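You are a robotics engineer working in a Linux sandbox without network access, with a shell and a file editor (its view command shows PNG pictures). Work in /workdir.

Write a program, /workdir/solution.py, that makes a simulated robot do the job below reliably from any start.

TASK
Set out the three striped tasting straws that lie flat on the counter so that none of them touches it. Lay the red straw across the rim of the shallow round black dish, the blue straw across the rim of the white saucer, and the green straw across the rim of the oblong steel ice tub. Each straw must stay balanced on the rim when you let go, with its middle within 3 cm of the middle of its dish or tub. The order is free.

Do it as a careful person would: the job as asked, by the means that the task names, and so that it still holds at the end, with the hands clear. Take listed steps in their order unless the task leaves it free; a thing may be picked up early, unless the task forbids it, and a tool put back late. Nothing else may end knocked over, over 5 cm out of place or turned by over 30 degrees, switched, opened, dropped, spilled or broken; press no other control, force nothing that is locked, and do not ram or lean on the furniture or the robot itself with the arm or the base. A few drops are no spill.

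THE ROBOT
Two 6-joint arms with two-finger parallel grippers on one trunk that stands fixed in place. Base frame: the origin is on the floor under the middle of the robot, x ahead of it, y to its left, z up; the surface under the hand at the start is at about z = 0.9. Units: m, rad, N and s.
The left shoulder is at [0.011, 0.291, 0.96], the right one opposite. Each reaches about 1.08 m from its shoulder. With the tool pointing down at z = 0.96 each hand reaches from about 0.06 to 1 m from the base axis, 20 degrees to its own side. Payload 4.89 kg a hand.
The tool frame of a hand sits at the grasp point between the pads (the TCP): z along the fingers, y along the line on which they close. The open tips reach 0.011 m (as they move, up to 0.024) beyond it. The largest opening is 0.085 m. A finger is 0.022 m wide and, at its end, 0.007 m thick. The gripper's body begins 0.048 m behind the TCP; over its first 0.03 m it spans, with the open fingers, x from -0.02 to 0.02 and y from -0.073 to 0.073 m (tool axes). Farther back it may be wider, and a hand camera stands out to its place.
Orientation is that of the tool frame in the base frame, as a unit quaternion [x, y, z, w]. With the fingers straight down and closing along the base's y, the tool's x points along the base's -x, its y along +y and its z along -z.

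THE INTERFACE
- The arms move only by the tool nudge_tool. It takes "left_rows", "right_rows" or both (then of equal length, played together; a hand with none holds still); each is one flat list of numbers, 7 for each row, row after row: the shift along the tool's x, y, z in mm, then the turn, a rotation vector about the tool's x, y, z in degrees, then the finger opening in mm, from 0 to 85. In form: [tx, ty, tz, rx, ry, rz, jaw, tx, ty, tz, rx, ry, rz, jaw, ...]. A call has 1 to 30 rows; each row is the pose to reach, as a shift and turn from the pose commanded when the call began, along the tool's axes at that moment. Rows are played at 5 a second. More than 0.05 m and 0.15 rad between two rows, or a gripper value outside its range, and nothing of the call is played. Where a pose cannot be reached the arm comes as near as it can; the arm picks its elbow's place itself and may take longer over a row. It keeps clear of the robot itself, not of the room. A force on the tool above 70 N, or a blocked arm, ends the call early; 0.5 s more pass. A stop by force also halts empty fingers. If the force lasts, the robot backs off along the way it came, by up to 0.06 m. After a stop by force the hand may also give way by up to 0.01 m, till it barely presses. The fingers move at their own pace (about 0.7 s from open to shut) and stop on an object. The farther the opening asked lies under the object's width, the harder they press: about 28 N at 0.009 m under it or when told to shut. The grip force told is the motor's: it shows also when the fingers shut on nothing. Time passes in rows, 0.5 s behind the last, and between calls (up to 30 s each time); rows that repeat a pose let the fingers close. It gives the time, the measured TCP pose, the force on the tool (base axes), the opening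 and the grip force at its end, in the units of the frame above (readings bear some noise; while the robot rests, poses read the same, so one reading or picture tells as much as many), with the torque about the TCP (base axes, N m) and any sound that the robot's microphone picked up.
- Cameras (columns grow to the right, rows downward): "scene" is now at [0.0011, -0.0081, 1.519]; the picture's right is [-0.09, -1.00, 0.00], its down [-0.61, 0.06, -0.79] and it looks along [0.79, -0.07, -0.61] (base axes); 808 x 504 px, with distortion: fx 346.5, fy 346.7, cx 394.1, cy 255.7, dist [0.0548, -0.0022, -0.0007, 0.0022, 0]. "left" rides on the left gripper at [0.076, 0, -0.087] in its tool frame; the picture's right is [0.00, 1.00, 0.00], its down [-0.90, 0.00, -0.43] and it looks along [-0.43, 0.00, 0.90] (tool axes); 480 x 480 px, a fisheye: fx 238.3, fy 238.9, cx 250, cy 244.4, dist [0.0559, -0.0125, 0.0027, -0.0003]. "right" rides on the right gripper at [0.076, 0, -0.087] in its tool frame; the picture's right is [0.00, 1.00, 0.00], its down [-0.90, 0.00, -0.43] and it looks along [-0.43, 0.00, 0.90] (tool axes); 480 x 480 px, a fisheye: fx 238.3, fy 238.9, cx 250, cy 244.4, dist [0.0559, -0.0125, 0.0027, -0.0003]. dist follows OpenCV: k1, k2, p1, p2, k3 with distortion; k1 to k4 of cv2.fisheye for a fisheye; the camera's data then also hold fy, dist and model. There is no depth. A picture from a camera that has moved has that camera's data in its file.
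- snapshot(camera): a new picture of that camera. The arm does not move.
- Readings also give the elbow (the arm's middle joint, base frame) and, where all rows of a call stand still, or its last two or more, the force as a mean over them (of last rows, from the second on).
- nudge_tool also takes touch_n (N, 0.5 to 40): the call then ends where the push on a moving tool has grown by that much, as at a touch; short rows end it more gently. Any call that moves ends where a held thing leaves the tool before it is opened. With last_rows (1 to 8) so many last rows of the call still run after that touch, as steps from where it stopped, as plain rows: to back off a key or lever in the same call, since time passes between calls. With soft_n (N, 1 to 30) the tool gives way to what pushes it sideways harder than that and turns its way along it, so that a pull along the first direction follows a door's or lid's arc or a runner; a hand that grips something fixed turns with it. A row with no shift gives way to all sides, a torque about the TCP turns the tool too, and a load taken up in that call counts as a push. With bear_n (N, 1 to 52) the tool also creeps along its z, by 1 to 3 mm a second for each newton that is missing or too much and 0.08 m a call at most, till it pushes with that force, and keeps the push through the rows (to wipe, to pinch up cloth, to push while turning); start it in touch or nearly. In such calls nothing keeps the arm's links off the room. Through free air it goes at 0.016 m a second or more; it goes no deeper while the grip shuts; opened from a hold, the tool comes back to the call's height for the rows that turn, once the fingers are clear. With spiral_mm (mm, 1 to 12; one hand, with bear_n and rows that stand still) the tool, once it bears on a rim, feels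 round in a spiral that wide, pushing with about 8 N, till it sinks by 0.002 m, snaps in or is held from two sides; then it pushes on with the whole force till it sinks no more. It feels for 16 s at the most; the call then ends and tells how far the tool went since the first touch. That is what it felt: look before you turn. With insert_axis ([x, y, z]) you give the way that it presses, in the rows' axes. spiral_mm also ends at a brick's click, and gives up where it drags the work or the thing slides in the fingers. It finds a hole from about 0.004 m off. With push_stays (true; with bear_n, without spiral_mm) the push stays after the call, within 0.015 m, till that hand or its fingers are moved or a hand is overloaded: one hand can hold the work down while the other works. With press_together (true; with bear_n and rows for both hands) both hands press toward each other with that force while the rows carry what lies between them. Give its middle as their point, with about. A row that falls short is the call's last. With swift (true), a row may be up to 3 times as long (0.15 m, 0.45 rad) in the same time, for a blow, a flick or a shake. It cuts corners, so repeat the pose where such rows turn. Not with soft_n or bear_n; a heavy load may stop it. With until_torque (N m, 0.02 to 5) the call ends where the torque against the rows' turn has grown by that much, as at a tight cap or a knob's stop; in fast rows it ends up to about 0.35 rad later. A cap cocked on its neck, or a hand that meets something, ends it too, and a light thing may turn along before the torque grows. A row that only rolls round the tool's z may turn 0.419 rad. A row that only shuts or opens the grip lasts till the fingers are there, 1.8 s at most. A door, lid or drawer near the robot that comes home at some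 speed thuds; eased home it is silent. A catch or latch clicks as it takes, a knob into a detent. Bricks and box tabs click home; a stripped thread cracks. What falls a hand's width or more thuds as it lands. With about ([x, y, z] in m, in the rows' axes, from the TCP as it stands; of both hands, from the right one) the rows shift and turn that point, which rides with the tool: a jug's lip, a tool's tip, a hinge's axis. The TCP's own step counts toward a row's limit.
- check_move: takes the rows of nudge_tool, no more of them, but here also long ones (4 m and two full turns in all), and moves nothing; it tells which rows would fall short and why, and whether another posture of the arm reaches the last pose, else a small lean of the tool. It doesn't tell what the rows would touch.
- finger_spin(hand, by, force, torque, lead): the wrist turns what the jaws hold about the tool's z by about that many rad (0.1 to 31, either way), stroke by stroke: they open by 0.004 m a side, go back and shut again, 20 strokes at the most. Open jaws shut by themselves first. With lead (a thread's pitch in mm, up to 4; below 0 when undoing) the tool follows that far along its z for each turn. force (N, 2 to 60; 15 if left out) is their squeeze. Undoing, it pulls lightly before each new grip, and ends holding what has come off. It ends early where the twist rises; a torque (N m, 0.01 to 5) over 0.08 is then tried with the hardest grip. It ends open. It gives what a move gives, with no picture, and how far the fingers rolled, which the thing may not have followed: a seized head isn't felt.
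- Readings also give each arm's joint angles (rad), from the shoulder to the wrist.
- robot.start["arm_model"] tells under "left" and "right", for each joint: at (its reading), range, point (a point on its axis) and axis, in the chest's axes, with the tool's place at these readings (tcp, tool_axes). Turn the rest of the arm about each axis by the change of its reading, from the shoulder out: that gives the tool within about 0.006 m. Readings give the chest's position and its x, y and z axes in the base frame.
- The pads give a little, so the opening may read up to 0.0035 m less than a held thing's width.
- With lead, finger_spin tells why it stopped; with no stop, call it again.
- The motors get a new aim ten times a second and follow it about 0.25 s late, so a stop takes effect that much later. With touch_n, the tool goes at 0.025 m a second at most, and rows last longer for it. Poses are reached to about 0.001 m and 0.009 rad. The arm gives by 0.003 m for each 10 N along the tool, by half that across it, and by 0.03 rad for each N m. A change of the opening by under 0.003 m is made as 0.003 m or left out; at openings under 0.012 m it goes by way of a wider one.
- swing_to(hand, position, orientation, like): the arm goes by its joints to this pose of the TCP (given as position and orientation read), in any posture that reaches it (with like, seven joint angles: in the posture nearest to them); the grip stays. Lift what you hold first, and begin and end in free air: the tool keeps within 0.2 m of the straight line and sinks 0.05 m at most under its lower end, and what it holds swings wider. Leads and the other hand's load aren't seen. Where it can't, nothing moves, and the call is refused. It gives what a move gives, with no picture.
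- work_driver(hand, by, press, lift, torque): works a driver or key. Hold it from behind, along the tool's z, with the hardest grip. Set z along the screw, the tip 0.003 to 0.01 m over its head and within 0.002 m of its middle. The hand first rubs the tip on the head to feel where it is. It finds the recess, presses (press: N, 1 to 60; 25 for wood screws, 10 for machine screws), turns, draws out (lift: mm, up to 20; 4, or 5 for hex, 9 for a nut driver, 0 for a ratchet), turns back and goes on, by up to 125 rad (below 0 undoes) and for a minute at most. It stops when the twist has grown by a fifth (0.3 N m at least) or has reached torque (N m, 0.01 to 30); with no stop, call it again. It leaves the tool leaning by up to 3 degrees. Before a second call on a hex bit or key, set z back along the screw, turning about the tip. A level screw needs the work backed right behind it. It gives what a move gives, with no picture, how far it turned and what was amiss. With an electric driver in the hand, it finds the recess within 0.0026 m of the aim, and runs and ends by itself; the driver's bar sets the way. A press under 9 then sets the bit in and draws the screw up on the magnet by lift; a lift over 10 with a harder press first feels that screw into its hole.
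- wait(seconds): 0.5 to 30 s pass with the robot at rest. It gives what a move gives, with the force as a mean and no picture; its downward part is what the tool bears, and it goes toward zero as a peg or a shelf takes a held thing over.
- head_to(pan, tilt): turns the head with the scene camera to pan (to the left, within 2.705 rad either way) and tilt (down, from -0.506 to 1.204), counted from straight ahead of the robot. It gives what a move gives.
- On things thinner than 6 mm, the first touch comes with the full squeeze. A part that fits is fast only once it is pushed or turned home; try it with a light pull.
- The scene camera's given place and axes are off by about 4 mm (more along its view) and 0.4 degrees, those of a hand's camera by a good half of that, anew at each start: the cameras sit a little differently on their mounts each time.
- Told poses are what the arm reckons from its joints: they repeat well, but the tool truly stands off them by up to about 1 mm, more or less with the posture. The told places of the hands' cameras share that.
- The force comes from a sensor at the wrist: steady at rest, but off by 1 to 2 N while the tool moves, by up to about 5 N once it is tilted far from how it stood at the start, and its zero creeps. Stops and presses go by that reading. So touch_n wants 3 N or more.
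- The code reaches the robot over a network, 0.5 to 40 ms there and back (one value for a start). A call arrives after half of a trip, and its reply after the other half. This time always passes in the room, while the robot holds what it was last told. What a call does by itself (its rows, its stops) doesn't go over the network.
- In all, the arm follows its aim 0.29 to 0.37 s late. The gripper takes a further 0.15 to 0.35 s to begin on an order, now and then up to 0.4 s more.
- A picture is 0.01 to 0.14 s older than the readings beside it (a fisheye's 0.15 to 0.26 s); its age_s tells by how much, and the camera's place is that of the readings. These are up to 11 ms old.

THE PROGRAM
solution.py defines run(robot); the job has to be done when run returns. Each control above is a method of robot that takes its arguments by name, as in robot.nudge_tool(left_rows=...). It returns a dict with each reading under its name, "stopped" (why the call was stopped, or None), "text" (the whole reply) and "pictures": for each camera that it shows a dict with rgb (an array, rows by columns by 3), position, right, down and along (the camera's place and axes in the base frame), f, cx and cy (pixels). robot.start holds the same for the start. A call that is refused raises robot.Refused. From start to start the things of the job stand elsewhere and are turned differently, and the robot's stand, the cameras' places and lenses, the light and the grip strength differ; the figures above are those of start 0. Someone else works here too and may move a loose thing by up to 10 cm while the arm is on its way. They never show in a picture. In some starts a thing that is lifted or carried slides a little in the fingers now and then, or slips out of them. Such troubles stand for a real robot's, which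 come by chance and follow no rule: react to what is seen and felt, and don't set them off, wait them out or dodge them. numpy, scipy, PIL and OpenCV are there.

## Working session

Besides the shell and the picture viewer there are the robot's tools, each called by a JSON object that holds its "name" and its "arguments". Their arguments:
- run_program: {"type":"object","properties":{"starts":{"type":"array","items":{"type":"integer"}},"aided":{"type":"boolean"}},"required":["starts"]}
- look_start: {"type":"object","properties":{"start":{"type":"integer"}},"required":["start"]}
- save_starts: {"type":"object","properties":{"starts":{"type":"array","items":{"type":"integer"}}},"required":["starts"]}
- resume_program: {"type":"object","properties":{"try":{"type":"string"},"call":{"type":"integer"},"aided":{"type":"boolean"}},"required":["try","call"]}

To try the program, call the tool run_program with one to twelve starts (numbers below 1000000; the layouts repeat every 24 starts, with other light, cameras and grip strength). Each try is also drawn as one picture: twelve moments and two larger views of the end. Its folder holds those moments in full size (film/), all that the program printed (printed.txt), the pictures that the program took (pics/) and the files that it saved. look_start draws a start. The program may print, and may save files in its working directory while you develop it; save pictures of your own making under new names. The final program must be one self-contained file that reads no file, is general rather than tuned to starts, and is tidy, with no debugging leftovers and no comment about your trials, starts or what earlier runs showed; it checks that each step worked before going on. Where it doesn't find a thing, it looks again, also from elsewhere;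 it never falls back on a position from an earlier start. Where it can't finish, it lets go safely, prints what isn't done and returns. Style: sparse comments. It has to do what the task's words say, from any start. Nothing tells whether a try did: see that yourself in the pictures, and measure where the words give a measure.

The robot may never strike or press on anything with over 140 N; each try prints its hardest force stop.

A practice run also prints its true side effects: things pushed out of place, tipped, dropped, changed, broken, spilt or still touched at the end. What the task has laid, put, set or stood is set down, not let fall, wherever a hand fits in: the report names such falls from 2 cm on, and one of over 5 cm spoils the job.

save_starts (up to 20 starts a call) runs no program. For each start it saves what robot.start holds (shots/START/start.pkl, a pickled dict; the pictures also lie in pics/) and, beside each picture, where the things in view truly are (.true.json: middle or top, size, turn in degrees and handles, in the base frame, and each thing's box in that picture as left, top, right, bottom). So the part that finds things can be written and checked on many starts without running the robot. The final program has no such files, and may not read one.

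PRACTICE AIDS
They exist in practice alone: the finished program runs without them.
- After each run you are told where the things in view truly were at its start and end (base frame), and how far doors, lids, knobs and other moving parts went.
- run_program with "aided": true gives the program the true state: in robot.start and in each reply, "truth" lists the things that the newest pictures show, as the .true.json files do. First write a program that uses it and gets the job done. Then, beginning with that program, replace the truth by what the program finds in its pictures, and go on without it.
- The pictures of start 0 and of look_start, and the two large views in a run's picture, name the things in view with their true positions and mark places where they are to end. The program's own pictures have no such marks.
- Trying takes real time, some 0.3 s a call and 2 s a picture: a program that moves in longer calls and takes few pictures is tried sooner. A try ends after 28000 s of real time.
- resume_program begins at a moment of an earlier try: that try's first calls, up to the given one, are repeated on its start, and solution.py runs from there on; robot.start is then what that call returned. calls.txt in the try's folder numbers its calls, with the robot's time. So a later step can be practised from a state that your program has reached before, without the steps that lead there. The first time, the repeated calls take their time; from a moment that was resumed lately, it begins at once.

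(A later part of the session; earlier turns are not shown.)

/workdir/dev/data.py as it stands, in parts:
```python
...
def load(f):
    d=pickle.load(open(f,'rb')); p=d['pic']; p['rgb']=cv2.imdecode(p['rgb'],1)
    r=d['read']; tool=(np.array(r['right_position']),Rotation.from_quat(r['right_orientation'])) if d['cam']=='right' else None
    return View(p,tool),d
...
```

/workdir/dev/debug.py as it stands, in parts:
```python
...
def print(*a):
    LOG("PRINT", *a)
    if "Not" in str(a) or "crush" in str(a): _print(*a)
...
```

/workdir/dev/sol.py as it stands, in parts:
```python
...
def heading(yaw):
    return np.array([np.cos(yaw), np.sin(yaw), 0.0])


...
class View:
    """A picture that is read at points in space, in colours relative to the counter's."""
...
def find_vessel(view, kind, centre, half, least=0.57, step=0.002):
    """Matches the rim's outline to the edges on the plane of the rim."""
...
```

```bash
cd /workdir; ls runs | tail -20; cat dev/debug.py; cat dev/exp_pair.py; for s in 6 19; do echo == $s; ls runs/021_start$s; cut -c1-220 runs/021_start$s/log.txt | head -60; done
```

```text
019_start3077
019_start4111
019_start5146
019_start6180
020_start10230
020_start11240
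020_start12249
020_start13259
020_start14269
020_start15278
020_start16287
020_start17296
020_start18305
020_start7201
020_start8211
020_start9220
021_start0
021_start12
021_start19
021_start6


import pickle as _pickle
np.set_printoptions(precision=4, suppress=True, linewidth=200)
_T = {"truth": [], "time": 0, "n": 0, "calls": 0, "last": {}}
_F = open("log.txt", "w")
_NAMES = {"dish": "rimming dish", "saucer": "saucer", "tub": "ice tub"}
def _err(p, name):
    c = [np.array(t["centre"]) for t in _T["truth"] if t["name"] == name]
    if not c: return ""
    e = min((p - q for q in c), key=np.linalg.norm) * 1000
    return " e(%.0f %.0f%s)" % (e[0], e[1], " %.0f" % e[2] if "straw" in name else "")
def _fmt(x):
    if isinstance(x, Straw):
        return "S[%.3f %.3f %.4f y%.1f p%.1f s%.2f%s]" % (*x.middle, np.degrees(x.yaw), np.degrees(np.arcsin(x.axis[2])), x.score, _err(x.middle, "paper straw"))
    if isinstance(x, Vessel):
        return "V[%.3f %.3f y%.0f s%.2f%s]" % (*x.middle[:2], np.degrees(x.yaw), x.score, _err(x.middle, _NAMES[x.kind]))
    if isinstance(x, dict): return " ".join(f"{k}:{_fmt(v)}" for k, v in x.items())
    if isinstance(x, (list, tuple)): return "(" + " ".join(_fmt(v) for v in x) + ")"
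    if isinstance(x, (float, np.floating)): return "%.4f" % x
    return str(x)
def LOG(*a):
    if a[0] in ("SETBACK", "MOVED", "STOPPED") and "left the tool" not in str(a[1]): _print("%.0f c%d" % (_T["time"], _T["calls"]), " ".join(_fmt(x) for x in a)[:110])
    _F.write("%.0f c%d p%d " % (_T["time"], _T["calls"], _T["n"]) + " ".join(_fmt(x) for x in a) + "\n"); _F.flush()
_print = print
def print(*a):
    LOG("PRINT", *a)
    if "Not" in str(a) or "crush" in str(a): _print(*a)
class _Spy:
    def __init__(s, r): s.r = r; s.start = r.start; s.Refused = r.Refused; s.last = r.start; s.see(r.start)
    def see(s, out):
        if not out.get("truth"): return
        _T["truth"] = out["truth"]
        for t in out["truth"]:
            if t["name"] in _NAMES.values():
                o = _T["last"].get(t["name"])
                if o is not None and np.linalg.norm(np.subtract(o["centre"], t["centre"])) > 0.0025: LOG("MOVED", t["name"], o["centre"], o["yaw"], t["centre"], t["yaw"], s.last["right_position"])
                _T["last"][t["name"]] = t
    def __getattr__(s, name):
        def call(**kw):
            out = getattr(s.r, name)(**kw)
            _T["calls"] += 1
            if "time" in out: s.last = out; _T["time"] = out["time"]
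            if out.get("stopped") and "touch_n" not in kw: LOG("STOPPED", out["stopped"], out.get("right_position"))
            for line in out["text"].split("\n"):
                if "sound" in line or "heard" in line: LOG("SOUND", line)
            s.see(out)
            if name == "snapshot":
                _T["n"] += 1
                p = dict(out["pictures"][kw["camera"]]); p["rgb"] = cv2.imencode(".png", np.asarray(p["rgb"], np.uint8))[1]
                _pickle.dump(dict(cam=kw["camera"], pic=p, truth=out.get("truth"), read={k: v for k, v in s.last.items() if k.startswith("right")}), open("s%03d.pkl" % _T["n"], "wb"))
                if s.last["right_grip_width"] < 0.008 and out.get("truth"):
                    R = Rotation.from_quat(s.last["right_orientation"]); P = np.array(s.last["right_position"])
                    c = [t for t in out["truth"] if t["name"] == "paper straw"]
                    if c:
                        t = min(c, key=lambda t: np.linalg.norm(t["centre"] - P))
                        LOG("INHAND", np.round(R.inv().apply(t["centre"] - P) * 1000, 1), t.get("foot_top_z"), t.get("yaw"), t.get("tilt"))
            return out
        return call
_run = run
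def run(robot):
    _run(_Spy(robot))

_carry = Job.carry
_done = {}
def _beside(self, colour):
    rest = [c for c in TARGETS if c != colour and c not in self.lowered]
    if _done.get(colour, 0) >= 1 or not rest:
        return _carry(self, colour)
    _done[colour] = _done.get(colour, 0) + 1
    rng = np.random.default_rng(int(abs(self.robot.start["right_position"][0]) * 1e4) + len(colour))
    h = self.hand; h.rise(CARRY_Z); self.check_hold(colour)
    other, _ = self.locate_straw(rest[0])
    yaw = wrist_yaw(other.yaw); turn = orientation(yaw)
    off = np.array([rng.uniform(-0.02, 0.02), rng.choice([-1, 1]) * rng.uniform(0.006, 0.012), 0])
    goal = other.middle + turn.apply(off - self.held.middle)
    h.move(at_height(goal, CARRY_Z), turn); h.move(at_height(goal, 0.908), turn, 0.01, 0.001)
    LOG("DROP", colour, off)
    h.set_jaw(OPEN_MM); h.jaw = 13.9
    raise Setback("test pair %s %s" % (colour, np.round(off * 1000)))
Job.carry = _beside
== 6
calls.txt
film
film.png
log.txt
pics
printed.txt
s001.pkl
s002.pkl
s003.pkl
s004.pkl
s005.pkl
s006.pkl
s007.pkl
s008.pkl
s009.pkl
s010.pkl
s011.pkl
s012.pkl
s013.pkl
s014.pkl
s015.pkl
s016.pkl
s017.pkl
s018.pkl
s019.pkl
s020.pkl
s021.pkl
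s022.pkl
s023.pkl
s024.pkl
s025.pkl
s026.pkl
s027.pkl
s028.pkl
s029.pkl
s030.pkl
s031.pkl
s032.pkl
s033.pkl
s034.pkl
s035.pkl
s036.pkl
s037.pkl
s038.pkl
s039.pkl
s040.pkl
s041.pkl
s042.pkl
s043.pkl
s044.pkl
s045.pkl
s046.pkl
s047.pkl
s048.pkl
s049.pkl
s050.pkl
s051.pkl
s052.pkl
s053.pkl
s054.pkl
s055.pkl
solution.py
11 c5 p1 overview red:S[0.494 -0.130 0.9030 y90.0 p0.0 s0.05 e(-4 -2 0)] blue:S[0.570 -0.132 0.9030 y90.0 p0.0 s0.05 e(-7 -1 0)] green:S[0.624 -0.120 0.9030 y90.0 p0.0 s0.03 e(-7 -2 0)] dish:V[0.842 -0.006 y0 s0.74 e(-9 
21 c11 p2 vessel dish V[0.854 -0.010 y0 s0.94 e(3 -1)]
24 c14 p3 locate red S[0.498 -0.130 0.9030 y89.7 p-0.2 s1.00 e(-0 -2 -0)]
28 c18 p4 hover red S[0.498 -0.128 0.9040 y89.7 p-0.1 s1.00 e(0 -0 1)] True [ 0. -0.  0.]
28 c18 p4 grip [0. 0. 0.]
34 c21 p4 touch True [ 0.4979 -0.1279  0.8998] 0.2000 [ 0.498  -0.1282  0.904 ]
36 c22 p4 gripped 5.5000 0.3000 0.0059 3.4000
40 c24 p4 gripped 5.5000 -0.1000 0.0059 0.0000
44 c26 p4 gripped 4.5000 0.2000 0.0052 6.7000
48 c29 p5 INHAND [ 0.5  0.6 21.7] (0.9670 0.9750) -90.0000 23
48 c29 p5 held S[0.498 -0.128 0.9714 y-90.5 p-0.1 s1.00 e(0 0 0)] [ 0.1181  0.5491 -3.2157] [ 1.      0.0034 -0.003 ] 0.0052 7.1000
50 c33 p6 INHAND [ 0.2 -0.5 22.1] (1.0160 1.0240) -90.0000 22
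50 c33 p6 locate blue S[0.575 -0.239 0.9041 y88.3 p1.0 s0.45 e(-2 -108 1)]
52 c36 p7 INHAND [ 0.1  0.3 21.9] (1.0200 1.0290) -92.0000 22
52 c36 p7 locate blue None
52 c36 p7 search [ 0.57  -0.132]
54 c39 p8 INHAND [-0.1  0.1 21.1] (1.0780 1.0870) -90.0000 22
54 c39 p8 search [ 0.56 -0.03]
56 c42 p9 INHAND [ 0.3  0.3 21.5] (1.0790 1.0870) -90.0000 22
58 c45 p10 INHAND [ 0.4 -0.  21.3] (1.0150 1.0230) -90.0000 22
58 c45 p10 locate blue None
58 c45 p10 search [ 0.56 -0.28]
60 c48 p11 INHAND [-0.1 -0.2 21.6] (1.0780 1.0880) -90.0000 22
63 c51 p12 INHAND [-0.3 -0.  21. ] (1.0140 1.0230) -90.0000 22
63 c51 p12 locate blue None
63 c51 p12 search [ 0.8  -0.03]
65 c56 p13 INHAND [ 0.4  0.1 21.9] (1.0790 1.0880) -90.0000 22
67 c59 p14 INHAND [-0.3  0.  21.6] (1.0150 1.0240) -90.0000 22
67 c59 p14 locate blue None
67 c59 p14 search [ 0.8  -0.28]
70 c62 p15 INHAND [ 0.2 -0.2 22. ] (1.0780 1.0860) -90.0000 22
73 c65 p16 INHAND [-0.1  0.  21.6] (1.0170 1.0250) -90.0000 22
73 c65 p16 locate blue None
73 c65 p16 search [0.56 0.22]
76 c70 p17 INHAND [-0.4 -0.4 21.1] (1.0800 1.0880) -90.0000 22
76 c70 p17 search [0.8  0.22]
78 c80 p18 INHAND [-0.4 -0.4 20.9] (1.0790 1.0880) -90.0000 22
78 c80 p18 SETBACK it is not to be seen
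78 c80 p18 PRINT Setback with the red straw: it is not to be seen.
85 c88 p18 SETBACK the right hand did not get there (out of reach)
85 c88 p18 PRINT Setback with the red straw: the right hand did not get there (out of reach).
90 c96 p18 SETBACK the right hand did not get there (out of reach)
90 c96 p18 PRINT Setback with the red straw: the right hand did not get there (out of reach).
94 c104 p18 SETBACK the right hand did not get there (out of reach)
94 c104 p18 PRINT Setback with the red straw: the right hand did not get there (out of reach).
99 c112 p18 SETBACK the right hand did not get there (out of reach)
99 c112 p18 PRINT Setback with the red straw: the right hand did not get there (out of reach).
104 c120 p18 SETBACK the right hand did not get there (out of reach)
104 c120 p18 PRINT Setback with the red straw: the right hand did not get there (out of reach).
109 c128 p18 SETBACK the right hand did not get there (out of reach)
109 c128 p18 PRINT Setback with the red straw: the right hand did not get there (out of reach).
113 c136 p18 SETBACK the right hand did not get there (out of reach)
113 c136 p18 PRINT Setback with the red straw: the right hand did not get there (out of reach).
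118 c144 p18 SETBACK the right hand did not get there (out of reach)
118 c144 p18 PRINT Setback with the red straw: the right hand did not get there (out of reach).
123 c152 p18 SETBACK the right hand did not get there (out of reach)
123 c152 p18 PRINT Setback with the red straw: the right hand did not get there (out of reach).
128 c160 p18 SETBACK the right hand did not get there (out of reach)
128 c160 p18 PRINT Setback with the red straw: the right hand did not get there (out of reach).
132 c168 p18 SETBACK the right hand did not get there (out of reach)
== 19
calls.txt
film
film.png
log.txt
pics
printed.txt
s001.pkl
s002.pkl
s003.pkl
s004.pkl
s005.pkl
s006.pkl
s007.pkl
s008.pkl
s009.pkl
s010.pkl
s011.pkl
s012.pkl
s013.pkl
s014.pkl
s015.pkl
s016.pkl
s017.pkl
s018.pkl
s019.pkl
s020.pkl
s021.pkl
s022.pkl
s023.pkl
s024.pkl
s025.pkl
s026.pkl
s027.pkl
s028.pkl
s029.pkl
s030.pkl
s031.pkl
s032.pkl
s033.pkl
s034.pkl
s035.pkl
s036.pkl
s037.pkl
s038.pkl
s039.pkl
s040.pkl
s041.pkl
s042.pkl
s043.pkl
s044.pkl
s045.pkl
s046.pkl
s047.pkl
s048.pkl
s049.pkl
solution.py
11 c5 p1 overview red:S[0.522 -0.170 0.9030 y90.0 p0.0 s0.05 e(5 -3 0)] blue:S[0.490 -0.090 0.9030 y90.0 p0.0 s0.05 e(3 -2 0)] green:S[0.558 0.056 0.9030 y90.0 p0.0 s0.03 e(3 -3 0)] dish:V[0.812 0.000 y0 s0.83 e(3 -3)] s
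21 c11 p2 vessel dish V[0.812 0.004 y0 s0.94 e(3 1)]
23 c14 p3 locate red S[0.518 -0.166 0.9026 y90.1 p-0.1 s1.00 e(1 1 -0)]
27 c18 p4 hover red S[0.517 -0.165 0.9039 y89.9 p0.1 s1.00 e(0 2 1)] True [ 0.     -0.0006  0.    ]
27 c18 p4 grip [0. 0. 0.]
33 c21 p4 touch True [ 0.5172 -0.1648  0.9006] 0.1000 [ 0.5174 -0.1655  0.9039]
35 c22 p4 gripped 5.5000 0.3000 0.0059 2.0000
39 c24 p4 gripped 5.5000 0.3000 0.0059 0.0000
43 c26 p4 gripped 4.5000 0.0000 0.0051 6.0000
46 c29 p5 INHAND [ 2.  -0.5 21.6] (0.9670 0.9750) -90.0000 23
46 c29 p5 held S[0.517 -0.165 0.9708 y-90.2 p-0.3 s1.00 e(-1 2 -0)] [ 0.2041  0.2413 -2.7497] [1.     0.0035 0.0039] 0.0051 5.7000
49 c33 p6 INHAND [ 2.3 -0.5 22.8] (1.0160 1.0250) -90.0000 23
49 c33 p6 locate blue None
49 c33 p6 search [ 0.49 -0.09]
51 c36 p7 INHAND [ 1.8  0.2 22.4] (1.0780 1.0860) -90.0000 22
51 c36 p7 search [ 0.56 -0.03]
53 c39 p8 INHAND [ 1.9 -0.  23.4] (1.0760 1.0850) -90.0000 23
55 c42 p9 INHAND [ 2.1 -0.2 23.9] (1.0130 1.0220) -90.0000 23
55 c42 p9 locate blue None
55 c42 p9 search [ 0.56 -0.28]
56 c44 p9 STOPPED stopped in row 4 (right hand): the held thing left the tool; the commanded pose is now the measured one (0.5292 -0.1246 1.0778)
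56 c44 p9 SOUND heard: thud
56 c44 p9 SETBACK it slipped out of the fingers
56 c44 p9 PRINT Setback with the red straw: it slipped out of the fingers.
62 c52 p10 vessel dish V[0.812 0.004 y0 s0.93 e(3 1)]
64 c55 p11 locate red S[0.506 -0.071 0.9015 y89.9 p-0.3 s0.95 e(0 -4 -2)]
66 c58 p12 locate red S[0.507 -0.067 0.9021 y89.8 p0.0 s1.00 e(1 0 -1)]
70 c62 p13 hover red S[0.506 -0.066 0.9031 y89.7 p0.1 s1.00 e(0 1 0)] True [ 0.     -0.0006  0.0004]
70 c62 p13 grip [ 0.001 -0.     0.   ]
77 c66 p13 touch True [ 0.5076 -0.0665  0.9005] 0.3000 [ 0.5075 -0.0661  0.9031]
79 c67 p13 gripped 5.5000 0.0000 0.0055 0.0000
83 c69 p13 gripped 5.5000 0.2000 0.0055 0.7000
87 c71 p13 gripped 4.5000 0.0000 0.0051 5.0000
95 c76 p14 INHAND [ 0.4  0.  22.7] (0.9660 0.9740) -90.0000 23
95 c76 p14 held S[0.813 0.003 0.9716 y-90.2 p-0.1 s1.00 e(0 0 2)] [-0.0278 -0.009  -3.3951] [ 1.      0.0027 -0.0014] 0.0051 5.2000
95 c76 p14 over dish V[0.810 0.000 y0 s0.85 e(1 -3)] [-90.   0.]
98 c79 p15 INHAND [ 1.3 -0.2 22.3] (0.9280 0.9360) -90.0000 23
98 c79 p15 held S[0.812 0.005 0.9330 y-90.1 p-0.0 s1.00 e(-0 2 1)] [-0.5273 -0.0041 -3.2154] [ 1.     0.002 -0.002] 0.0051 5.0000
104 c83 p15 rim 0.0017 3.9000
112 c92 p16 vessel dish V[0.812 0.004 y0 s0.85 e(3 1)]
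113 c98 p17 locate red S[0.814 0.004 0.9291 y90.0 p0.2 s1.00 e(2 1 0)]
113 c98 p17 DONE red
116 c101 p18 vessel saucer V[0.680 -0.250 y0 s0.89 e(1 0)]
118 c104 p19 locate blue S[0.487 -0.087 0.9026 y89.9 p0.2 s1.00 e(0 1 -0)]
122 c108 p20 hover blue S[0.487 -0.086 0.9039 y89.9 p0.2 s1.00 e(-0 2 1)] True [ 0.     -0.0006  0.    ]
122 c108 p20 grip [0. 0. 0.]
128 c111 p20 touch True [ 0.4871 -0.0864  0.9005] 0.3000 [ 0.487  -0.0865  0.9039]
130 c112 p20 gripped 5.5000 0.2000 0.0059 0.0000
135 c114 p20 gripped 5.5000 0.4000 0.0059 0.0000
139 c116 p20 gripped 4.5000 0.1000 0.0051 5.1000
142 c119 p21 INHAND [ 1.3  0.  22.3] (0.9660 0.9740) -90.0000 23
142 c119 p21 held S[0.486 -0.086 0.9702 y-90.3 p-0.2 s1.00 e(-1 1 0)] [-0.1047  0.568  -2.3614] [1.     0.0048 0.0005] 0.0051 5.1000
146 c123 p22 INHAND [ 2. -0. 23.] (1.0140 1.0230) -90.0000 22
146 c123 p22 locate green None
146 c123 p22 search [0.558 0.056]
147 c126 p23 INHAND [ 1.8 -0.5 22.1] (1.0770 1.0860) -90.0000 22
147 c126 p23 search [ 0.56 -0.03]
149 c129 p24 INHAND [ 2.1  0.2 22.3] (1.0770 1.0860) -90.0000 22
149 c129 p24 search [0.56 0.22]
152 c134 p25 INHAND [ 1.7  0.2 21.9] (1.0780 1.0860) -90.0000 22
```

```bash
cd /workdir; cut -c1-260 runs/021_start12/log.txt | head -70
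```

```text
11 c5 p1 overview red:S[0.548 -0.078 0.9030 y90.0 p0.0 s0.05 e(1 2 0)] blue:S[0.512 -0.128 0.9030 y90.0 p0.0 s0.06 e(2 -2 0)] green:S[0.728 -0.028 0.9030 y90.0 p0.0 s0.03 e(7 -4 0)] dish:V[0.896 -0.178 y0 s0.71 e(-25 4)] saucer:V[0.722 -0.304 y0 s0.81 e(6 -3)]
21 c10 p2 vessel dish V[0.924 -0.182 y0 s0.92 e(3 0)]
22 c16 p3 vessel dish V[0.922 -0.184 y0 s0.92 e(1 -2)]
25 c19 p4 locate red S[0.547 -0.080 0.9009 y89.8 p-0.1 s1.00 e(-0 -0 -2)]
29 c23 p5 hover red S[0.547 -0.079 0.9024 y89.8 p0.2 s1.00 e(-0 1 -1)] True [ 0.     -0.0009  0.    ]
29 c23 p5 grip [0. 0. 0.]
36 c26 p5 touch True [ 0.5469 -0.0794  0.8996] 0.3000 [ 0.5467 -0.0793  0.9024]
37 c27 p5 gripped 5.5000 0.5000 0.0063 0.1000
41 c29 p5 gripped 5.5000 0.5000 0.0057 3.5000
46 c31 p5 gripped 5.5000 0.3000 0.0061 0.1000
50 c33 p5 gripped 4.5000 0.3000 0.0053 5.6000
53 c36 p6 INHAND [ 0.5 -0.1 21.8] (0.9670 0.9750) -90.0000 23
53 c36 p6 held S[0.547 -0.080 0.9709 y-90.2 p-0.1 s1.00 e(-0 -0 -0)] [ 0.581  -0.0948 -2.6   ] [1.     0.0035 0.0009] 0.0053 5.6000
56 c40 p7 INHAND [ 0.9 -0.4 20.9] (1.0180 1.0260) -90.0000 23
56 c40 p7 locate blue None
56 c40 p7 search [ 0.512 -0.128]
57 c43 p8 INHAND [ 1.  -0.  20.9] (1.0790 1.0870) -90.0000 23
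57 c43 p8 search [ 0.56 -0.03]
59 c46 p9 INHAND [ 0.3  0.3 21.1] (1.0800 1.0880) -90.0000 23
61 c49 p10 INHAND [ 0.4 -0.3 21.2] (1.0140 1.0220) -90.0000 23
61 c49 p10 locate blue None
61 c49 p10 search [ 0.56 -0.28]
64 c52 p11 INHAND [ 1.3  0.1 23.2] (1.0770 1.0850) -90.0000 22
66 c55 p12 INHAND [ 0.8 -0.4 23. ] (1.0140 1.0220) -91.0000 23
66 c55 p12 locate blue None
66 c55 p12 search [ 0.8  -0.03]
68 c60 p13 INHAND [ 0.8  0.1 23.1] (1.0780 1.0860) -90.0000 23
68 c60 p13 search [ 0.8  -0.28]
71 c62 p13 STOPPED stopped in row 8 (right hand): the held thing left the tool; the commanded pose is now the measured one (0.8011 -0.2038 1.1049)
71 c62 p13 SOUND heard: thud
71 c62 p13 SETBACK it slipped out of the fingers
71 c62 p13 PRINT Setback with the red straw: it slipped out of the fingers.
76 c70 p14 vessel dish V[0.924 -0.184 y0 s0.91 e(3 -2)]
77 c73 p15 locate red S[0.801 -0.218 0.9007 y89.5 p-0.1 s1.00 e(-0 -1 -2)]
80 c75 p15 MOVED saucer (0.7160 -0.3010 0.9100) 159.0000 (0.6910 -0.2410 0.9100) 158.0000 (0.8010 -0.2181 0.9898)
81 c76 p15 MOVED saucer (0.6910 -0.2410 0.9100) 158.0000 (0.6850 -0.2250 0.9100) 158.0000 (0.8011 -0.2178 0.9448)
81 c77 p16 hover red S[0.801 -0.216 0.9022 y89.6 p0.2 s1.00 e(0 1 -1)] True [ 0.     -0.0008 -0.0002]
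81 c77 p16 grip [0. 0. 0.]
88 c80 p16 touch True [ 0.8012 -0.2159  0.8995] -0.1000 [ 0.8012 -0.2163  0.9022]
90 c81 p16 gripped 5.5000 0.1000 0.0057 0.0000
94 c83 p16 gripped 5.5000 -0.2000 0.0057 0.6000
98 c85 p16 gripped 4.5000 0.0000 0.0053 5.5000
104 c92 p17 INHAND [ 0.6 -0.4 21.2] (0.9680 0.9760) -90.0000 14
104 c92 p17 held S[0.924 -0.184 0.9720 y-90.3 p-0.1 s1.00 e(-0 0 0)] [ 0.3649 -0.1407 -3.3789] [0.9999 0.0041 0.0094] 0.0053 5.8000
104 c92 p17 over dish V[0.922 -0.186 y0 s0.84 e(1 -4)] [-90.   8.]
107 c95 p18 INHAND [ 0.6  0.2 21.2] (0.9290 0.9370) -90.0000 14
107 c95 p18 held S[0.924 -0.184 0.9331 y-90.3 p-0.1 s1.00 e(0 0 0)] [ 0.6094 -0.2119 -3.3639] [0.9999 0.0036 0.0103] 0.0053 5.8000
114 c100 p18 rim 0.0006 3.8000
122 c109 p19 vessel dish V[0.922 -0.182 y0 s0.82 e(1 0)]
123 c115 p20 locate red S[0.927 -0.184 0.9278 y89.8 p0.2 s1.00 e(2 -0 -1)]
123 c115 p20 DONE red
125 c118 p21 vessel saucer V[0.684 -0.228 y0 s0.77 e(-1 -3)]
127 c121 p22 vessel saucer V[0.684 -0.226 y0 s0.91 e(-1 -1)]
129 c124 p23 locate blue S[0.510 -0.126 0.9012 y89.8 p0.0 s1.00 e(-0 -0 -2)]
133 c128 p24 hover blue S[0.510 -0.126 0.9029 y89.7 p0.1 s1.00 e(-0 0 -0)] True [ 0.     -0.0008 -0.0005]
133 c128 p24 grip [0. 0. 0.]
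140 c131 p24 touch True [ 0.51   -0.1253  0.8994] -0.2000 [ 0.5099 -0.1257  0.9029]
142 c132 p24 gripped 5.5000 -0.1000 0.0061 0.0000
146 c134 p24 gripped 5.5000 -0.4000 0.0061 0.1000
150 c136 p24 gripped 4.5000 -0.3000 0.0053 5.1000
153 c139 p25 INHAND [ 0.5 -0.3 21.8] (0.9670 0.9750) -90.0000 23
153 c139 p25 held S[0.509 -0.125 0.9709 y-90.7 p-0.2 s1.00 e(-1 1 -0)] [-0.3792  0.4611 -2.6294] [1.     0.0057 0.0026] 0.0053 4.6000
157 c143 p26 INHAND [ 0.5 -0.2 20.8] (1.0170 1.0260) -90.0000 22
157 c143 p26 locate green S[0.719 -0.025 0.9000 y90.7 p0.1 s1.00 e(-2 -1 -3)]
164 c147 p26 DROP blue [0.004  0.0102 0.    ]
166 c148 p26 SETBACK test pair blue [ 4. 10.  0.]
166 c148 p26 PRINT Setback with the blue straw: test pair blue [ 4. 10.  0.].
172 c154 p27 vessel saucer V[0.684 -0.226 y0 s0.90 e(-1 -1)]
174 c157 p28 locate blue S[0.709 -0.031 0.9007 y90.8 p-0.1 s1.00 e(0 -1 -2)]
179 c161 p29 hover blue S[0.709 -0.030 0.9019 y90.4 p0.1 s1.00 e(-0 0 -1)] True [ 0.     -0.0008  0.    ]
```

```bash
cd /workdir; for s in 0 6 12 19; do echo == $s; grep -E "STOPPED|SOUND|DROP|DONE|MOVED|make room| rim |Not" runs/021_start$s/log.txt | cut -c1-250; tail -5 runs/021_start$s/printed.txt; done
```

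```text
== 0
63 c39 p6 DROP blue [-0.0035  0.0076  0.    ]
79 c53 p9 make room S[0.619 -0.019 0.9034 y90.3 p0.0 s1.00 e(1 1 0)] S[0.626 -0.024 0.9021 y90.0 p-0.1 s1.00 e(-1 -2 -1)] [0.6159 0.1018 0.9034] [ 0.6165 -0.0044  0.9034]
145 c93 p14 rim 0.0006 2.7000
154 c103 p16 DONE blue
192 c134 p22 DROP red [-0.0068  0.0115  0.    ]
207 c148 p25 make room S[0.575 -0.018 0.9033 y90.2 p-0.2 s1.00 e(1 0 0)] S[0.587 -0.025 0.9017 y90.0 p-0.2 s1.00 e(-0 -2 -1)] [0.576  0.1007 0.9033] [ 0.5764 -0.0025  0.9033]
271 c189 p30 rim 0.0007 1.8000
280 c199 p32 DONE red
329 c237 p38 rim 0.0003 2.8000
338 c246 p40 DONE green
343 c252 p42 DONE blue
347 c258 p44 DONE red
352 c264 p46 DONE green
65 c40 SETBACK test pair blue [-3.  8.  0.]
97 c60 SETBACK another straw had to be pushed aside
194 c135 SETBACK test pair red [-7. 12.  0.]
229 c158 SETBACK another straw had to be pushed aside
== 6
190 c211 p24 STOPPED stopped in row 4 (right hand): the held thing left the tool; the commanded pose is now the measured one (0.4971 -0.0537 1.1048)
190 c211 p24 SOUND heard: thud
236 c242 p29 rim -0.0002 1.4000
245 c252 p31 DONE blue
295 c304 p43 STOPPED stopped in row 6 (right hand): the held thing left the tool; the commanded pose is now the measured one (0.7011 -0.0418 1.1051)
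295 c304 p43 SOUND heard: thud
344 c341 p49 rim -0.0002 2.0000
353 c350 p51 DONE green
358 c356 p53 DONE blue
363 c362 p55 DONE green
368 c363 p55 PRINT Not done: the red straw is not laid across the dish.
132 c168 SETBACK the right hand did not get there (out of reach)
137 c176 SETBACK the right hand did not get there (out of reach)
190 c211 SETBACK it slipped out of the fingers
295 c304 SETBACK it slipped out of the fingers
Not done: the red straw is not laid across the dish.
== 12
71 c62 p13 STOPPED stopped in row 8 (right hand): the held thing left the tool; the commanded pose is now the measured one (0.8011 -0.2038 1.1049)
71 c62 p13 SOUND heard: thud
80 c75 p15 MOVED saucer (0.7160 -0.3010 0.9100) 159.0000 (0.6910 -0.2410 0.9100) 158.0000 (0.8010 -0.2181 0.9898)
81 c76 p15 MOVED saucer (0.6910 -0.2410 0.9100) 158.0000 (0.6850 -0.2250 0.9100) 158.0000 (0.8011 -0.2178 0.9448)
114 c100 p18 rim 0.0006 3.8000
123 c115 p20 DONE red
164 c147 p26 DROP blue [0.004  0.0102 0.    ]
179 c161 p29 make room S[0.709 -0.030 0.9019 y90.4 p0.1 s1.00 e(-0 0 -1)] S[0.720 -0.025 0.9011 y90.3 p-0.1 s1.00 e(-1 -1 -2)] [ 0.7105 -0.1502  0.9019] [ 0.7099 -0.0446  0.9019]
186 c164 p29 MOVED saucer (0.6850 -0.2250 0.9100) 158.0000 (0.6850 -0.2230 0.9150) 158.0000 (0.7110 -0.1498 0.9369)
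191 c166 p29 MOVED saucer (0.6860 -0.2230 0.9150) 158.0000 (0.6880 -0.2190 0.9220) 159.0000 (0.7104 -0.1499 0.9260)
196 c168 p29 MOVED saucer (0.6870 -0.2190 0.9210) 159.0000 (0.6850 -0.2260 0.9100) 160.0000 (0.7107 -0.0521 0.9269)
244 c202 p34 rim -0.0008 2.7000
254 c212 p36 DONE blue
300 c249 p42 rim -0.0001 2.3000
309 c258 p44 DONE green
313 c270 p46 DONE red
317 c276 p48 DONE blue
321 c282 p50 DONE green
166 c148 SETBACK test pair blue [ 4. 10.  0.]
186 c164 MOVED saucer (0.6850 -0.2250 0.9100) 158.0000 (0.6850 -0.2230 0.9150) 158.0000 (0.7110 -0.1498 0.9369)
191 c166 MOVED saucer (0.6860 -0.2230 0.9150) 158.0000 (0.6880 -0.2190 0.9220) 159.0000 (0.7104 -0.1499 0.9260)
196 c168 MOVED saucer (0.6870 -0.2190 0.9210) 159.0000 (0.6850 -0.2260 0.9100) 160.0000 (0.7107 -0.0521 0.9269)
196 c168 SETBACK another straw had to be pushed aside
== 19
56 c44 p9 STOPPED stopped in row 4 (right hand): the held thing left the tool; the commanded pose is now the measured one (0.5292 -0.1246 1.0778)
56 c44 p9 SOUND heard: thud
104 c83 p15 rim 0.0017 3.9000
113 c98 p17 DONE red
158 c144 p27 STOPPED stopped in row 7 (right hand): the held thing left the tool; the commanded pose is now the measured one (0.5545 0.1366 1.0414)
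158 c144 p27 SOUND heard: thud
207 c179 p33 rim 0.0007 2.5000
216 c188 p35 DONE blue
260 c221 p40 rim 0.0007 4.1000
272 c238 p43 DONE green
276 c250 p45 DONE red
280 c256 p47 DONE blue
286 c265 p49 DONE green
56 c44 SETBACK it slipped out of the fingers
158 c144 SETBACK it slipped out of the fingers
```

```bash
cd /workdir; sed -n 60,200p runs/021_start6/log.txt | grep -v -E "INHAND|gripped|PRINT" | cut -c1-200
```

```text
132 c168 p18 SETBACK the right hand did not get there (out of reach)
137 c176 p18 SETBACK the right hand did not get there (out of reach)
157 c184 p19 vessel saucer V[0.808 -0.322 y0 s0.89 e(0 -3)]
157 c184 p19 search [ 0.56 -0.28]
162 c190 p21 locate blue S[0.577 -0.132 0.9015 y89.8 p-0.3 s1.00 e(-0 -1 -1)]
166 c194 p22 hover blue S[0.577 -0.132 0.9027 y89.7 p0.0 s1.00 e(-0 -1 -0)] True [ 0.     -0.      0.0012]
166 c194 p22 grip [0. 0. 0.]
173 c197 p22 touch True [ 0.5768 -0.1317  0.8998] 0.2000 [ 0.5765 -0.1315  0.9027]
186 c205 p23 held S[0.576 -0.131 0.9710 y-90.6 p0.0 s1.00 e(-1 -0 0)] [-0.4674  0.4773 -3.1088] [ 1.      0.004  -0.0015] 0.0052 5.7000
189 c209 p24 locate red None
189 c209 p24 search [ 0.4976 -0.1297]
190 c211 p24 STOPPED stopped in row 4 (right hand): the held thing left the tool; the commanded pose is now the measured one (0.4971 -0.0537 1.1048)
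190 c211 p24 SOUND heard: thud
190 c211 p24 SETBACK it slipped out of the fingers
196 c216 p25 vessel saucer V[0.812 -0.322 y0 s0.88 e(4 -3)]
200 c219 p26 locate blue S[0.487 -0.054 0.9013 y90.1 p-0.4 s1.00 e(-0 -2 -2)]
204 c223 p27 hover blue S[0.487 -0.054 0.9030 y89.9 p-0.2 s1.00 e(-0 -2 -0)] True [ 0.     -0.      0.0011]
204 c223 p27 grip [ 0.0001  0.055  -0.0002]
210 c226 p27 touch True [0.4873 0.0012 0.8998] 0.3000 [0.4868 0.0013 0.9028]
224 c234 p28 held S[0.812 -0.321 0.9715 y-89.9 p-0.1 s0.91 e(-1 -1 1)] [54.8075  0.6261 -2.634 ] [1.     0.0009 0.004 ] 0.0052 3.3000
224 c234 p28 over saucer V[0.812 -0.322 y0 s0.81 e(4 -3)] [-90.   0.]
228 c237 p29 held S[0.812 -0.322 0.9270 y-90.4 p0.0 s0.91 e(-0 -1 -0)] [54.807   0.4256 -2.7011] [1.     0.0014 0.0013] 0.0052 3.6000
236 c242 p29 rim -0.0002 1.4000
244 c249 p30 vessel saucer V[0.812 -0.320 y0 s0.75 e(4 -1)]
245 c252 p31 locate blue S[0.812 -0.323 0.9213 y89.5 p0.1 s1.00 e(0 -2 -2)]
245 c252 p31 DONE blue
249 c255 p32 vessel tub V[0.580 0.106 y72 s0.79 e(0 -2)]
251 c258 p33 locate green S[0.631 -0.120 0.9016 y89.8 p-0.2 s1.00 e(-0 -2 -1)]
255 c262 p34 hover green S[0.631 -0.118 0.9027 y89.6 p-0.0 s1.00 e(-0 -0 -0)] True [ 0.     -0.      0.0011]
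255 c262 p34 grip [0. 0. 0.]
261 c265 p34 touch True [ 0.6312 -0.1178  0.8998] 0.6000 [ 0.6309 -0.1183  0.9027]
275 c273 p35 held S[0.631 -0.118 0.9711 y-90.6 p-0.0 s1.00 e(-0 -0 0)] [ 0.3517  0.4212 -3.0302] [1.     0.0029 0.0009] 0.0052 6.7000
278 c277 p36 locate red None
278 c277 p36 search [ 0.4976 -0.1297]
280 c280 p37 search [ 0.56 -0.03]
284 c286 p39 locate red None
284 c286 p39 search [ 0.56 -0.28]
288 c292 p41 locate red None
288 c292 p41 search [ 0.8  -0.03]
291 c297 p42 search [ 0.8  -0.28]
293 c300 p43 search [0.56 0.22]
295 c304 p43 STOPPED stopped in row 6 (right hand): the held thing left the tool; the commanded pose is now the measured one (0.7011 -0.0418 1.1051)
295 c304 p43 SOUND heard: thud
295 c304 p43 SETBACK it slipped out of the fingers
301 c309 p44 vessel tub V[0.580 0.106 y72 s0.79 e(0 -2)]
303 c312 p45 locate green S[0.734 -0.092 0.9015 y88.9 p-0.3 s0.95 e(-0 3 -1)]
305 c315 p46 locate green S[0.734 -0.096 0.9014 y88.9 p-0.1 s1.00 e(-0 -1 -2)]
309 c319 p47 hover green S[0.734 -0.095 0.9029 y88.7 p0.0 s1.00 e(0 0 -0)] True [ 0.     -0.      0.0011]
309 c319 p47 grip [0. 0. 0.]
316 c323 p47 touch True [ 0.7341 -0.0948  0.8999] 0.6000 [ 0.7341 -0.095   0.9029]
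333 c333 p48 held S[0.580 0.106 0.9713 y-95.3 p-0.1 s1.00 e(-1 0 0)] [ 0.0766  0.3179 -2.9017] [1.     0.0054 0.0047] 0.0052 5.9000
333 c333 p48 over tub V[0.580 0.106 y72 s0.59 e(0 -2)] [-95.   0.]
336 c336 p49 held S[0.579 0.106 0.9574 y-95.2 p-0.1 s1.00 e(-1 0 0)] [-0.0254  0.5984 -3.2535] [1.     0.0047 0.0055] 0.0052 5.1000
344 c341 p49 rim -0.0002 2.0000
351 c347 p50 vessel tub V[0.580 0.106 y72 s0.72 e(0 -2)]
353 c350 p51 locate green S[0.579 0.105 0.9514 y84.9 p-0.0 s1.00 e(-1 -1 -2)]
353 c350 p51 DONE green
356 c353 p52 vessel saucer V[0.812 -0.322 y0 s0.74 e(4 -3)]
358 c356 p53 locate blue S[0.812 -0.323 0.9218 y89.5 p0.0 s1.00 e(0 -2 -1)]
358 c356 p53 DONE blue
362 c359 p54 vessel tub V[0.580 0.106 y72 s0.71 e(0 -2)]
363 c362 p55 locate green S[0.579 0.105 0.9514 y84.9 p-0.2 s1.00 e(-1 -1 -2)]
363 c362 p55 DONE green
```

```bash
cd /workdir; for k in dish saucer tub; do echo $k; grep -h " over $k" runs/01[0-9]_*/log.txt runs/02*/log.txt 2>/dev/null | grep -oE " s0\.[0-9]+|None" | sort | uniq -c | head -8 | tr '\n' ' '; echo; done; grep -H " over " runs/01[0-9]_*/log.txt runs/02*/log.txt | grep -E "None|s0\.5[0-7]" | cut -c1-160; cat dev/t8.py | head -40; ls runs/021_start12/pics | sed -n 55,64p
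```

```text
dish
      1  s0.70       1  s0.74       1  s0.75       2  s0.77       1  s0.80       2  s0.81       2  s0.82       5  s0.83 
saucer
      1  s0.64       1  s0.72       2  s0.76       1  s0.78       1  s0.79       3  s0.81       3  s0.82       3  s0.83 
tub
      1  s0.55       3  s0.58       3  s0.59       1  s0.60       2  s0.61       2  s0.62       3  s0.63       1  s0.64 
runs/016_start11/log.txt:318 c269 p35 over tub V[0.524 0.146 y153 s0.55 e(1 3)] [-90.   0.]
import sys,glob,pickle,cv2,numpy as np
sys.path.insert(0,'dev'); import sol,sol_prev
from sol import *
from multiprocessing import Pool
def one(f):
    d=pickle.load(open(f,'rb')); r=d['read']
    if d['cam']!='right' or r['right_grip_width']<0.008 or not d['truth']: return []
    p=d['pic']; p['rgb']=cv2.imdecode(p['rgb'],1)
    P=np.array(r['right_position']); R=Rotation.from_quat(r['right_orientation'])
    v=View(p,(P,R)); out=[]
    for t in d['truth']:
        if t['name']!='paper straw' or np.linalg.norm((t['centre']-v.eye)[:2])>0.15: continue
        g=Straw(np.array(t['centre']),heading(np.radians(t['yaw']))); o=[]
        for M in (sol_prev,sol):
            S=[s for s in (M.measure_straw(v,c,g) for c in TARGETS) if s]
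            s=max(S,key=lambda s:s.score) if S else None
            o+=[s.score,np.linalg.norm(s.middle-t['centre'])*1000] if s else [0,999]
        out.append(o)
    return out
if __name__=='__main__':
    O=np.array(sum(Pool(8).map(one,sorted(glob.glob('runs/01[3568]*/s[0-9]*.pkl'))),[]))
    for k in (0,2): print(len(O),'whole',(O[:,k]>.93).sum(),'>.6',(O[:,k]>.6).sum(),'none',(O[:,k]==0).sum(),'err>12',((O[:,k+1]>12)&(O[:,k]>0)).sum(),'whole&err>12',((O[:,k+1]>12)&(O[:,k]>.93)).sum())
162_right.json
162_right.png
166_right.json
166_right.png
179_right.json
179_right.png
182_right.json
182_right.png
186_right.json
186_right.png
```

View /workdir/start0/pics/000_scene.png

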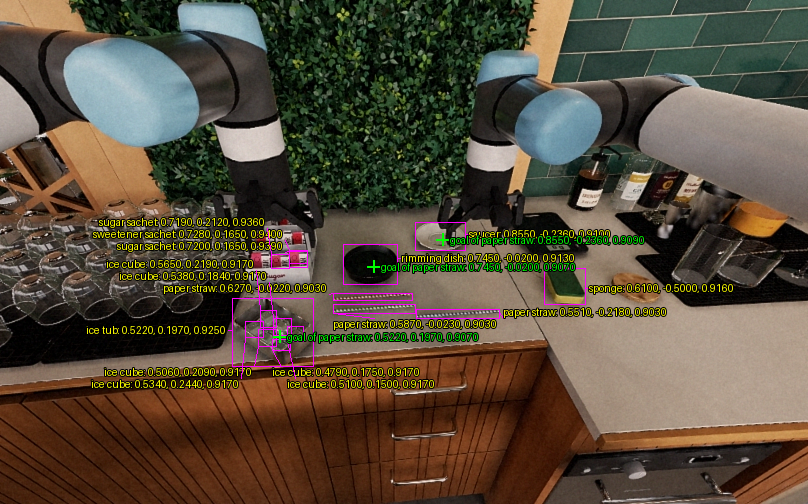

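```bash
cd /workdir; cat > dev/t9.py <<'EOF'
import sys,glob,pickle,cv2,re,numpy as np
sys.path.insert(0,'dev')
from sol import *
from multiprocessing import Pool
NAMES={"dish":"rimming dish","saucer":"saucer","tub":"ice tub"}
def cases():
    for f in sorted(glob.glob('runs/01[0-9]_*/log.txt')+glob.glob('runs/02*/log.txt')):
        for l in open(f):
            m=re.match(r'\d+ c\d+ p(\d+) over (\w+)',l)
            if m: yield f.replace('log.txt','s%03d.pkl'%int(m[1])),m[2]
def one(c):
    f,kind=c
    try: d=pickle.load(open(f,'rb'))
    except Exception: return None
    r=d['read']
    if not d['truth']: return None
    T=[t for t in d['truth'] if t['name']==NAMES[kind]]
    if not T: return None
    c=np.array(T[0]['centre'])
    p=d['pic']; p['rgb']=cv2.imdecode(p['rgb'],1)
    v=View(p,(np.array(r['right_position']),Rotation.from_quat(r['right_orientation'])))
    w=find_vessel(v,kind,c,(0.12,0.12),0.3)
    rng=np.random.default_rng(0); false=[]
    for _ in range(6):
        a=rng.uniform(0,6.3); q=c+rng.uniform(0.035,0.1)*heading(a)
        s=find_vessel(v,kind,q,(0.011,0.011),0.1); false.append(s.score if s else 0)
    return kind,f,(w.score if w else 0),(np.linalg.norm((w.middle-c)[:2])*1000 if w else 999),max(false)
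if __name__=='__main__':
    R=[r for r in Pool(8).map(one,list(cases())) if r]
    for k in NAMES:
        A=np.array([r[2:] for r in R if r[0]==k])
        print(k,len(A),'true min',np.sort(A[:,0])[:4].round(2),'err max',np.sort(A[:,1])[-4:].round(0),'false max',np.sort(A[:,2])[-5:].round(2))
EOF
time python3 dev/t9.py
```

```text
dish 45 true min [0.7  0.74 0.75 0.76] err max [ 6.  7. 10. 10.] false max [0.6  0.62 0.63 0.64 0.64]
saucer 44 true min [0.64 0.72 0.76 0.76] err max [ 6.  8. 10. 11.] false max [0.44 0.45 0.49 0.49 0.54]
tub 42 true min [0.56 0.57 0.58 0.58] err max [ 6.  7.  7. 90.] false max [0.49 0.5  0.51 0.52 0.57]
real	0m45.443s
user	1m27.978s
sys	0m1.002s
```

```bash
cd /workdir; for s in 0 12; do echo == $s; grep -E "make room|locate|grip \[" runs/021_start$s/log.txt | grep -v None | cut -c1-220; done; grep -n "" runs/021_start12/calls.txt | sed -n 160,172p | cut -c1-200
```

```text
== 0
23 c12 p3 locate blue S[0.551 -0.219 0.9005 y89.8 p0.2 s1.00 e(0 -1 -2)]
27 c16 p4 grip [0. 0. 0.]
54 c34 p6 locate red S[0.625 -0.024 0.9011 y90.9 p-0.2 s1.00 e(-2 -2 -2)]
75 c49 p8 locate blue S[0.619 -0.021 0.9020 y90.4 p0.1 s1.00 e(1 -1 -1)]
79 c53 p9 grip [0.003 0.    0.   ]
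79 c53 p9 make room S[0.619 -0.019 0.9034 y90.3 p0.0 s1.00 e(1 1 0)] S[0.626 -0.024 0.9021 y90.0 p-0.1 s1.00 e(-1 -2 -1)] [0.6159 0.1018 0.9034] [ 0.6165 -0.0044  0.9034]
106 c68 p11 locate blue S[0.618 -0.021 0.9023 y90.7 p0.0 s1.00 e(0 -1 -1)]
110 c72 p12 grip [-0.0002  0.03   -0.    ]
154 c103 p16 locate blue S[0.855 -0.239 0.9221 y90.2 p-0.3 s1.00 e(-0 -1 -1)]
159 c110 p18 locate red S[0.627 -0.116 0.9026 y90.0 p0.6 s0.68 e(-1 -2 -0)]
161 c113 p19 locate red S[0.628 -0.115 0.9021 y90.0 p-0.2 s1.00 e(-0 -1 -1)]
165 c117 p20 grip [0. 0. 0.]
188 c132 p22 locate green S[0.586 -0.024 0.9017 y90.3 p-0.3 s1.00 e(-1 -1 -1)]
203 c144 p24 locate red S[0.575 -0.018 0.9021 y90.2 p-0.2 s1.00 e(1 -0 -1)]
207 c148 p25 grip [0.003 0.    0.   ]
207 c148 p25 make room S[0.575 -0.018 0.9033 y90.2 p-0.2 s1.00 e(1 0 0)] S[0.587 -0.025 0.9017 y90.0 p-0.2 s1.00 e(-0 -2 -1)] [0.576  0.1007 0.9033] [ 0.5764 -0.0025  0.9033]
236 c166 p27 locate red S[0.575 -0.019 0.9022 y90.4 p-0.0 s1.00 e(1 -1 -1)]
240 c170 p28 grip [-0.0002  0.035  -0.    ]
280 c199 p32 locate red S[0.748 -0.022 0.9286 y89.7 p-0.1 s1.00 e(-1 -1 -0)]
285 c206 p34 locate green S[0.587 -0.114 0.9020 y90.4 p-0.3 s0.73 e(0 -2 -1)]
287 c209 p35 locate green S[0.587 -0.114 0.9021 y90.3 p-0.2 s1.00 e(0 -2 -1)]
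291 c213 p36 grip [0. 0. 0.]
338 c246 p40 locate green S[0.524 0.194 0.9520 y109.9 p0.0 s1.00 e(0 -1 -1)]
343 c252 p42 locate blue S[0.855 -0.239 0.9220 y90.3 p-0.1 s1.00 e(-0 -1 -1)]
347 c258 p44 locate red S[0.748 -0.022 0.9280 y89.7 p-0.1 s1.00 e(-1 -1 -1)]
352 c264 p46 locate green S[0.524 0.194 0.9518 y110.0 p-0.1 s1.00 e(0 -1 -1)]
== 12
25 c19 p4 locate red S[0.547 -0.080 0.9009 y89.8 p-0.1 s1.00 e(-0 -0 -2)]
29 c23 p5 grip [0. 0. 0.]
77 c73 p15 locate red S[0.801 -0.218 0.9007 y89.5 p-0.1 s1.00 e(-0 -1 -2)]
81 c77 p16 grip [0. 0. 0.]
123 c115 p20 locate red S[0.927 -0.184 0.9278 y89.8 p0.2 s1.00 e(2 -0 -1)]
129 c124 p23 locate blue S[0.510 -0.126 0.9012 y89.8 p0.0 s1.00 e(-0 -0 -2)]
133 c128 p24 grip [0. 0. 0.]
157 c143 p26 locate green S[0.719 -0.025 0.9000 y90.7 p0.1 s1.00 e(-2 -1 -3)]
174 c157 p28 locate blue S[0.709 -0.031 0.9007 y90.8 p-0.1 s1.00 e(0 -1 -2)]
179 c161 p29 grip [0.003 0.    0.   ]
179 c161 p29 make room S[0.709 -0.030 0.9019 y90.4 p0.1 s1.00 e(-0 0 -1)] S[0.720 -0.025 0.9011 y90.3 p-0.1 s1.00 e(-1 -1 -2)] [ 0.7105 -0.1502  0.9019] [ 0.7099 -0.0446  0.9019]
204 c176 p31 locate blue S[0.709 -0.030 0.9007 y90.4 p0.2 s1.00 e(0 -0 -2)]
208 c180 p32 grip [ 0.0003 -0.045  -0.    ]
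254 c212 p36 locate blue S[0.684 -0.227 0.9207 y90.2 p-0.1 s1.00 e(-0 0 -2)]
259 c218 p38 locate green S[0.719 0.058 0.9013 y91.4 p-0.0 s1.00 e(0 1 -2)]
261 c222 p39 locate green S[0.720 0.057 0.9001 y91.5 p0.1 s1.00 e(1 -0 -3)]
265 c226 p40 grip [0. 0. 0.]
309 c258 p44 locate green S[0.556 0.104 0.9514 y89.6 p0.0 s1.00 e(-0 -0 -2)]
313 c270 p46 locate red S[0.927 -0.185 0.9281 y89.6 p0.2 s1.00 e(2 -1 -1)]
317 c276 p48 locate blue S[0.684 -0.227 0.9213 y90.1 p-0.0 s1.00 e(-0 0 -2)]
321 c282 p50 locate green S[0.556 0.104 0.9514 y89.5 p-0.0 s1.00 e(-0 -0 -2)]
160:160 178.6 s nudge_tool
161:161 178.6 s snapshot
162:162 180.2 s nudge_tool
163:163 182.1 s nudge_tool
164:164 185.5 s nudge_tool
165:165 186.7 s nudge_tool
166:166 190.6 s nudge_tool
167:167 191.5 s nudge_tool
168:168 196.5 s nudge_tool
169:169 197.8 s nudge_tool
170:170 197.8 s check_move
171:171 200.0 s nudge_tool
172:172 201.7 s nudge_tool
```

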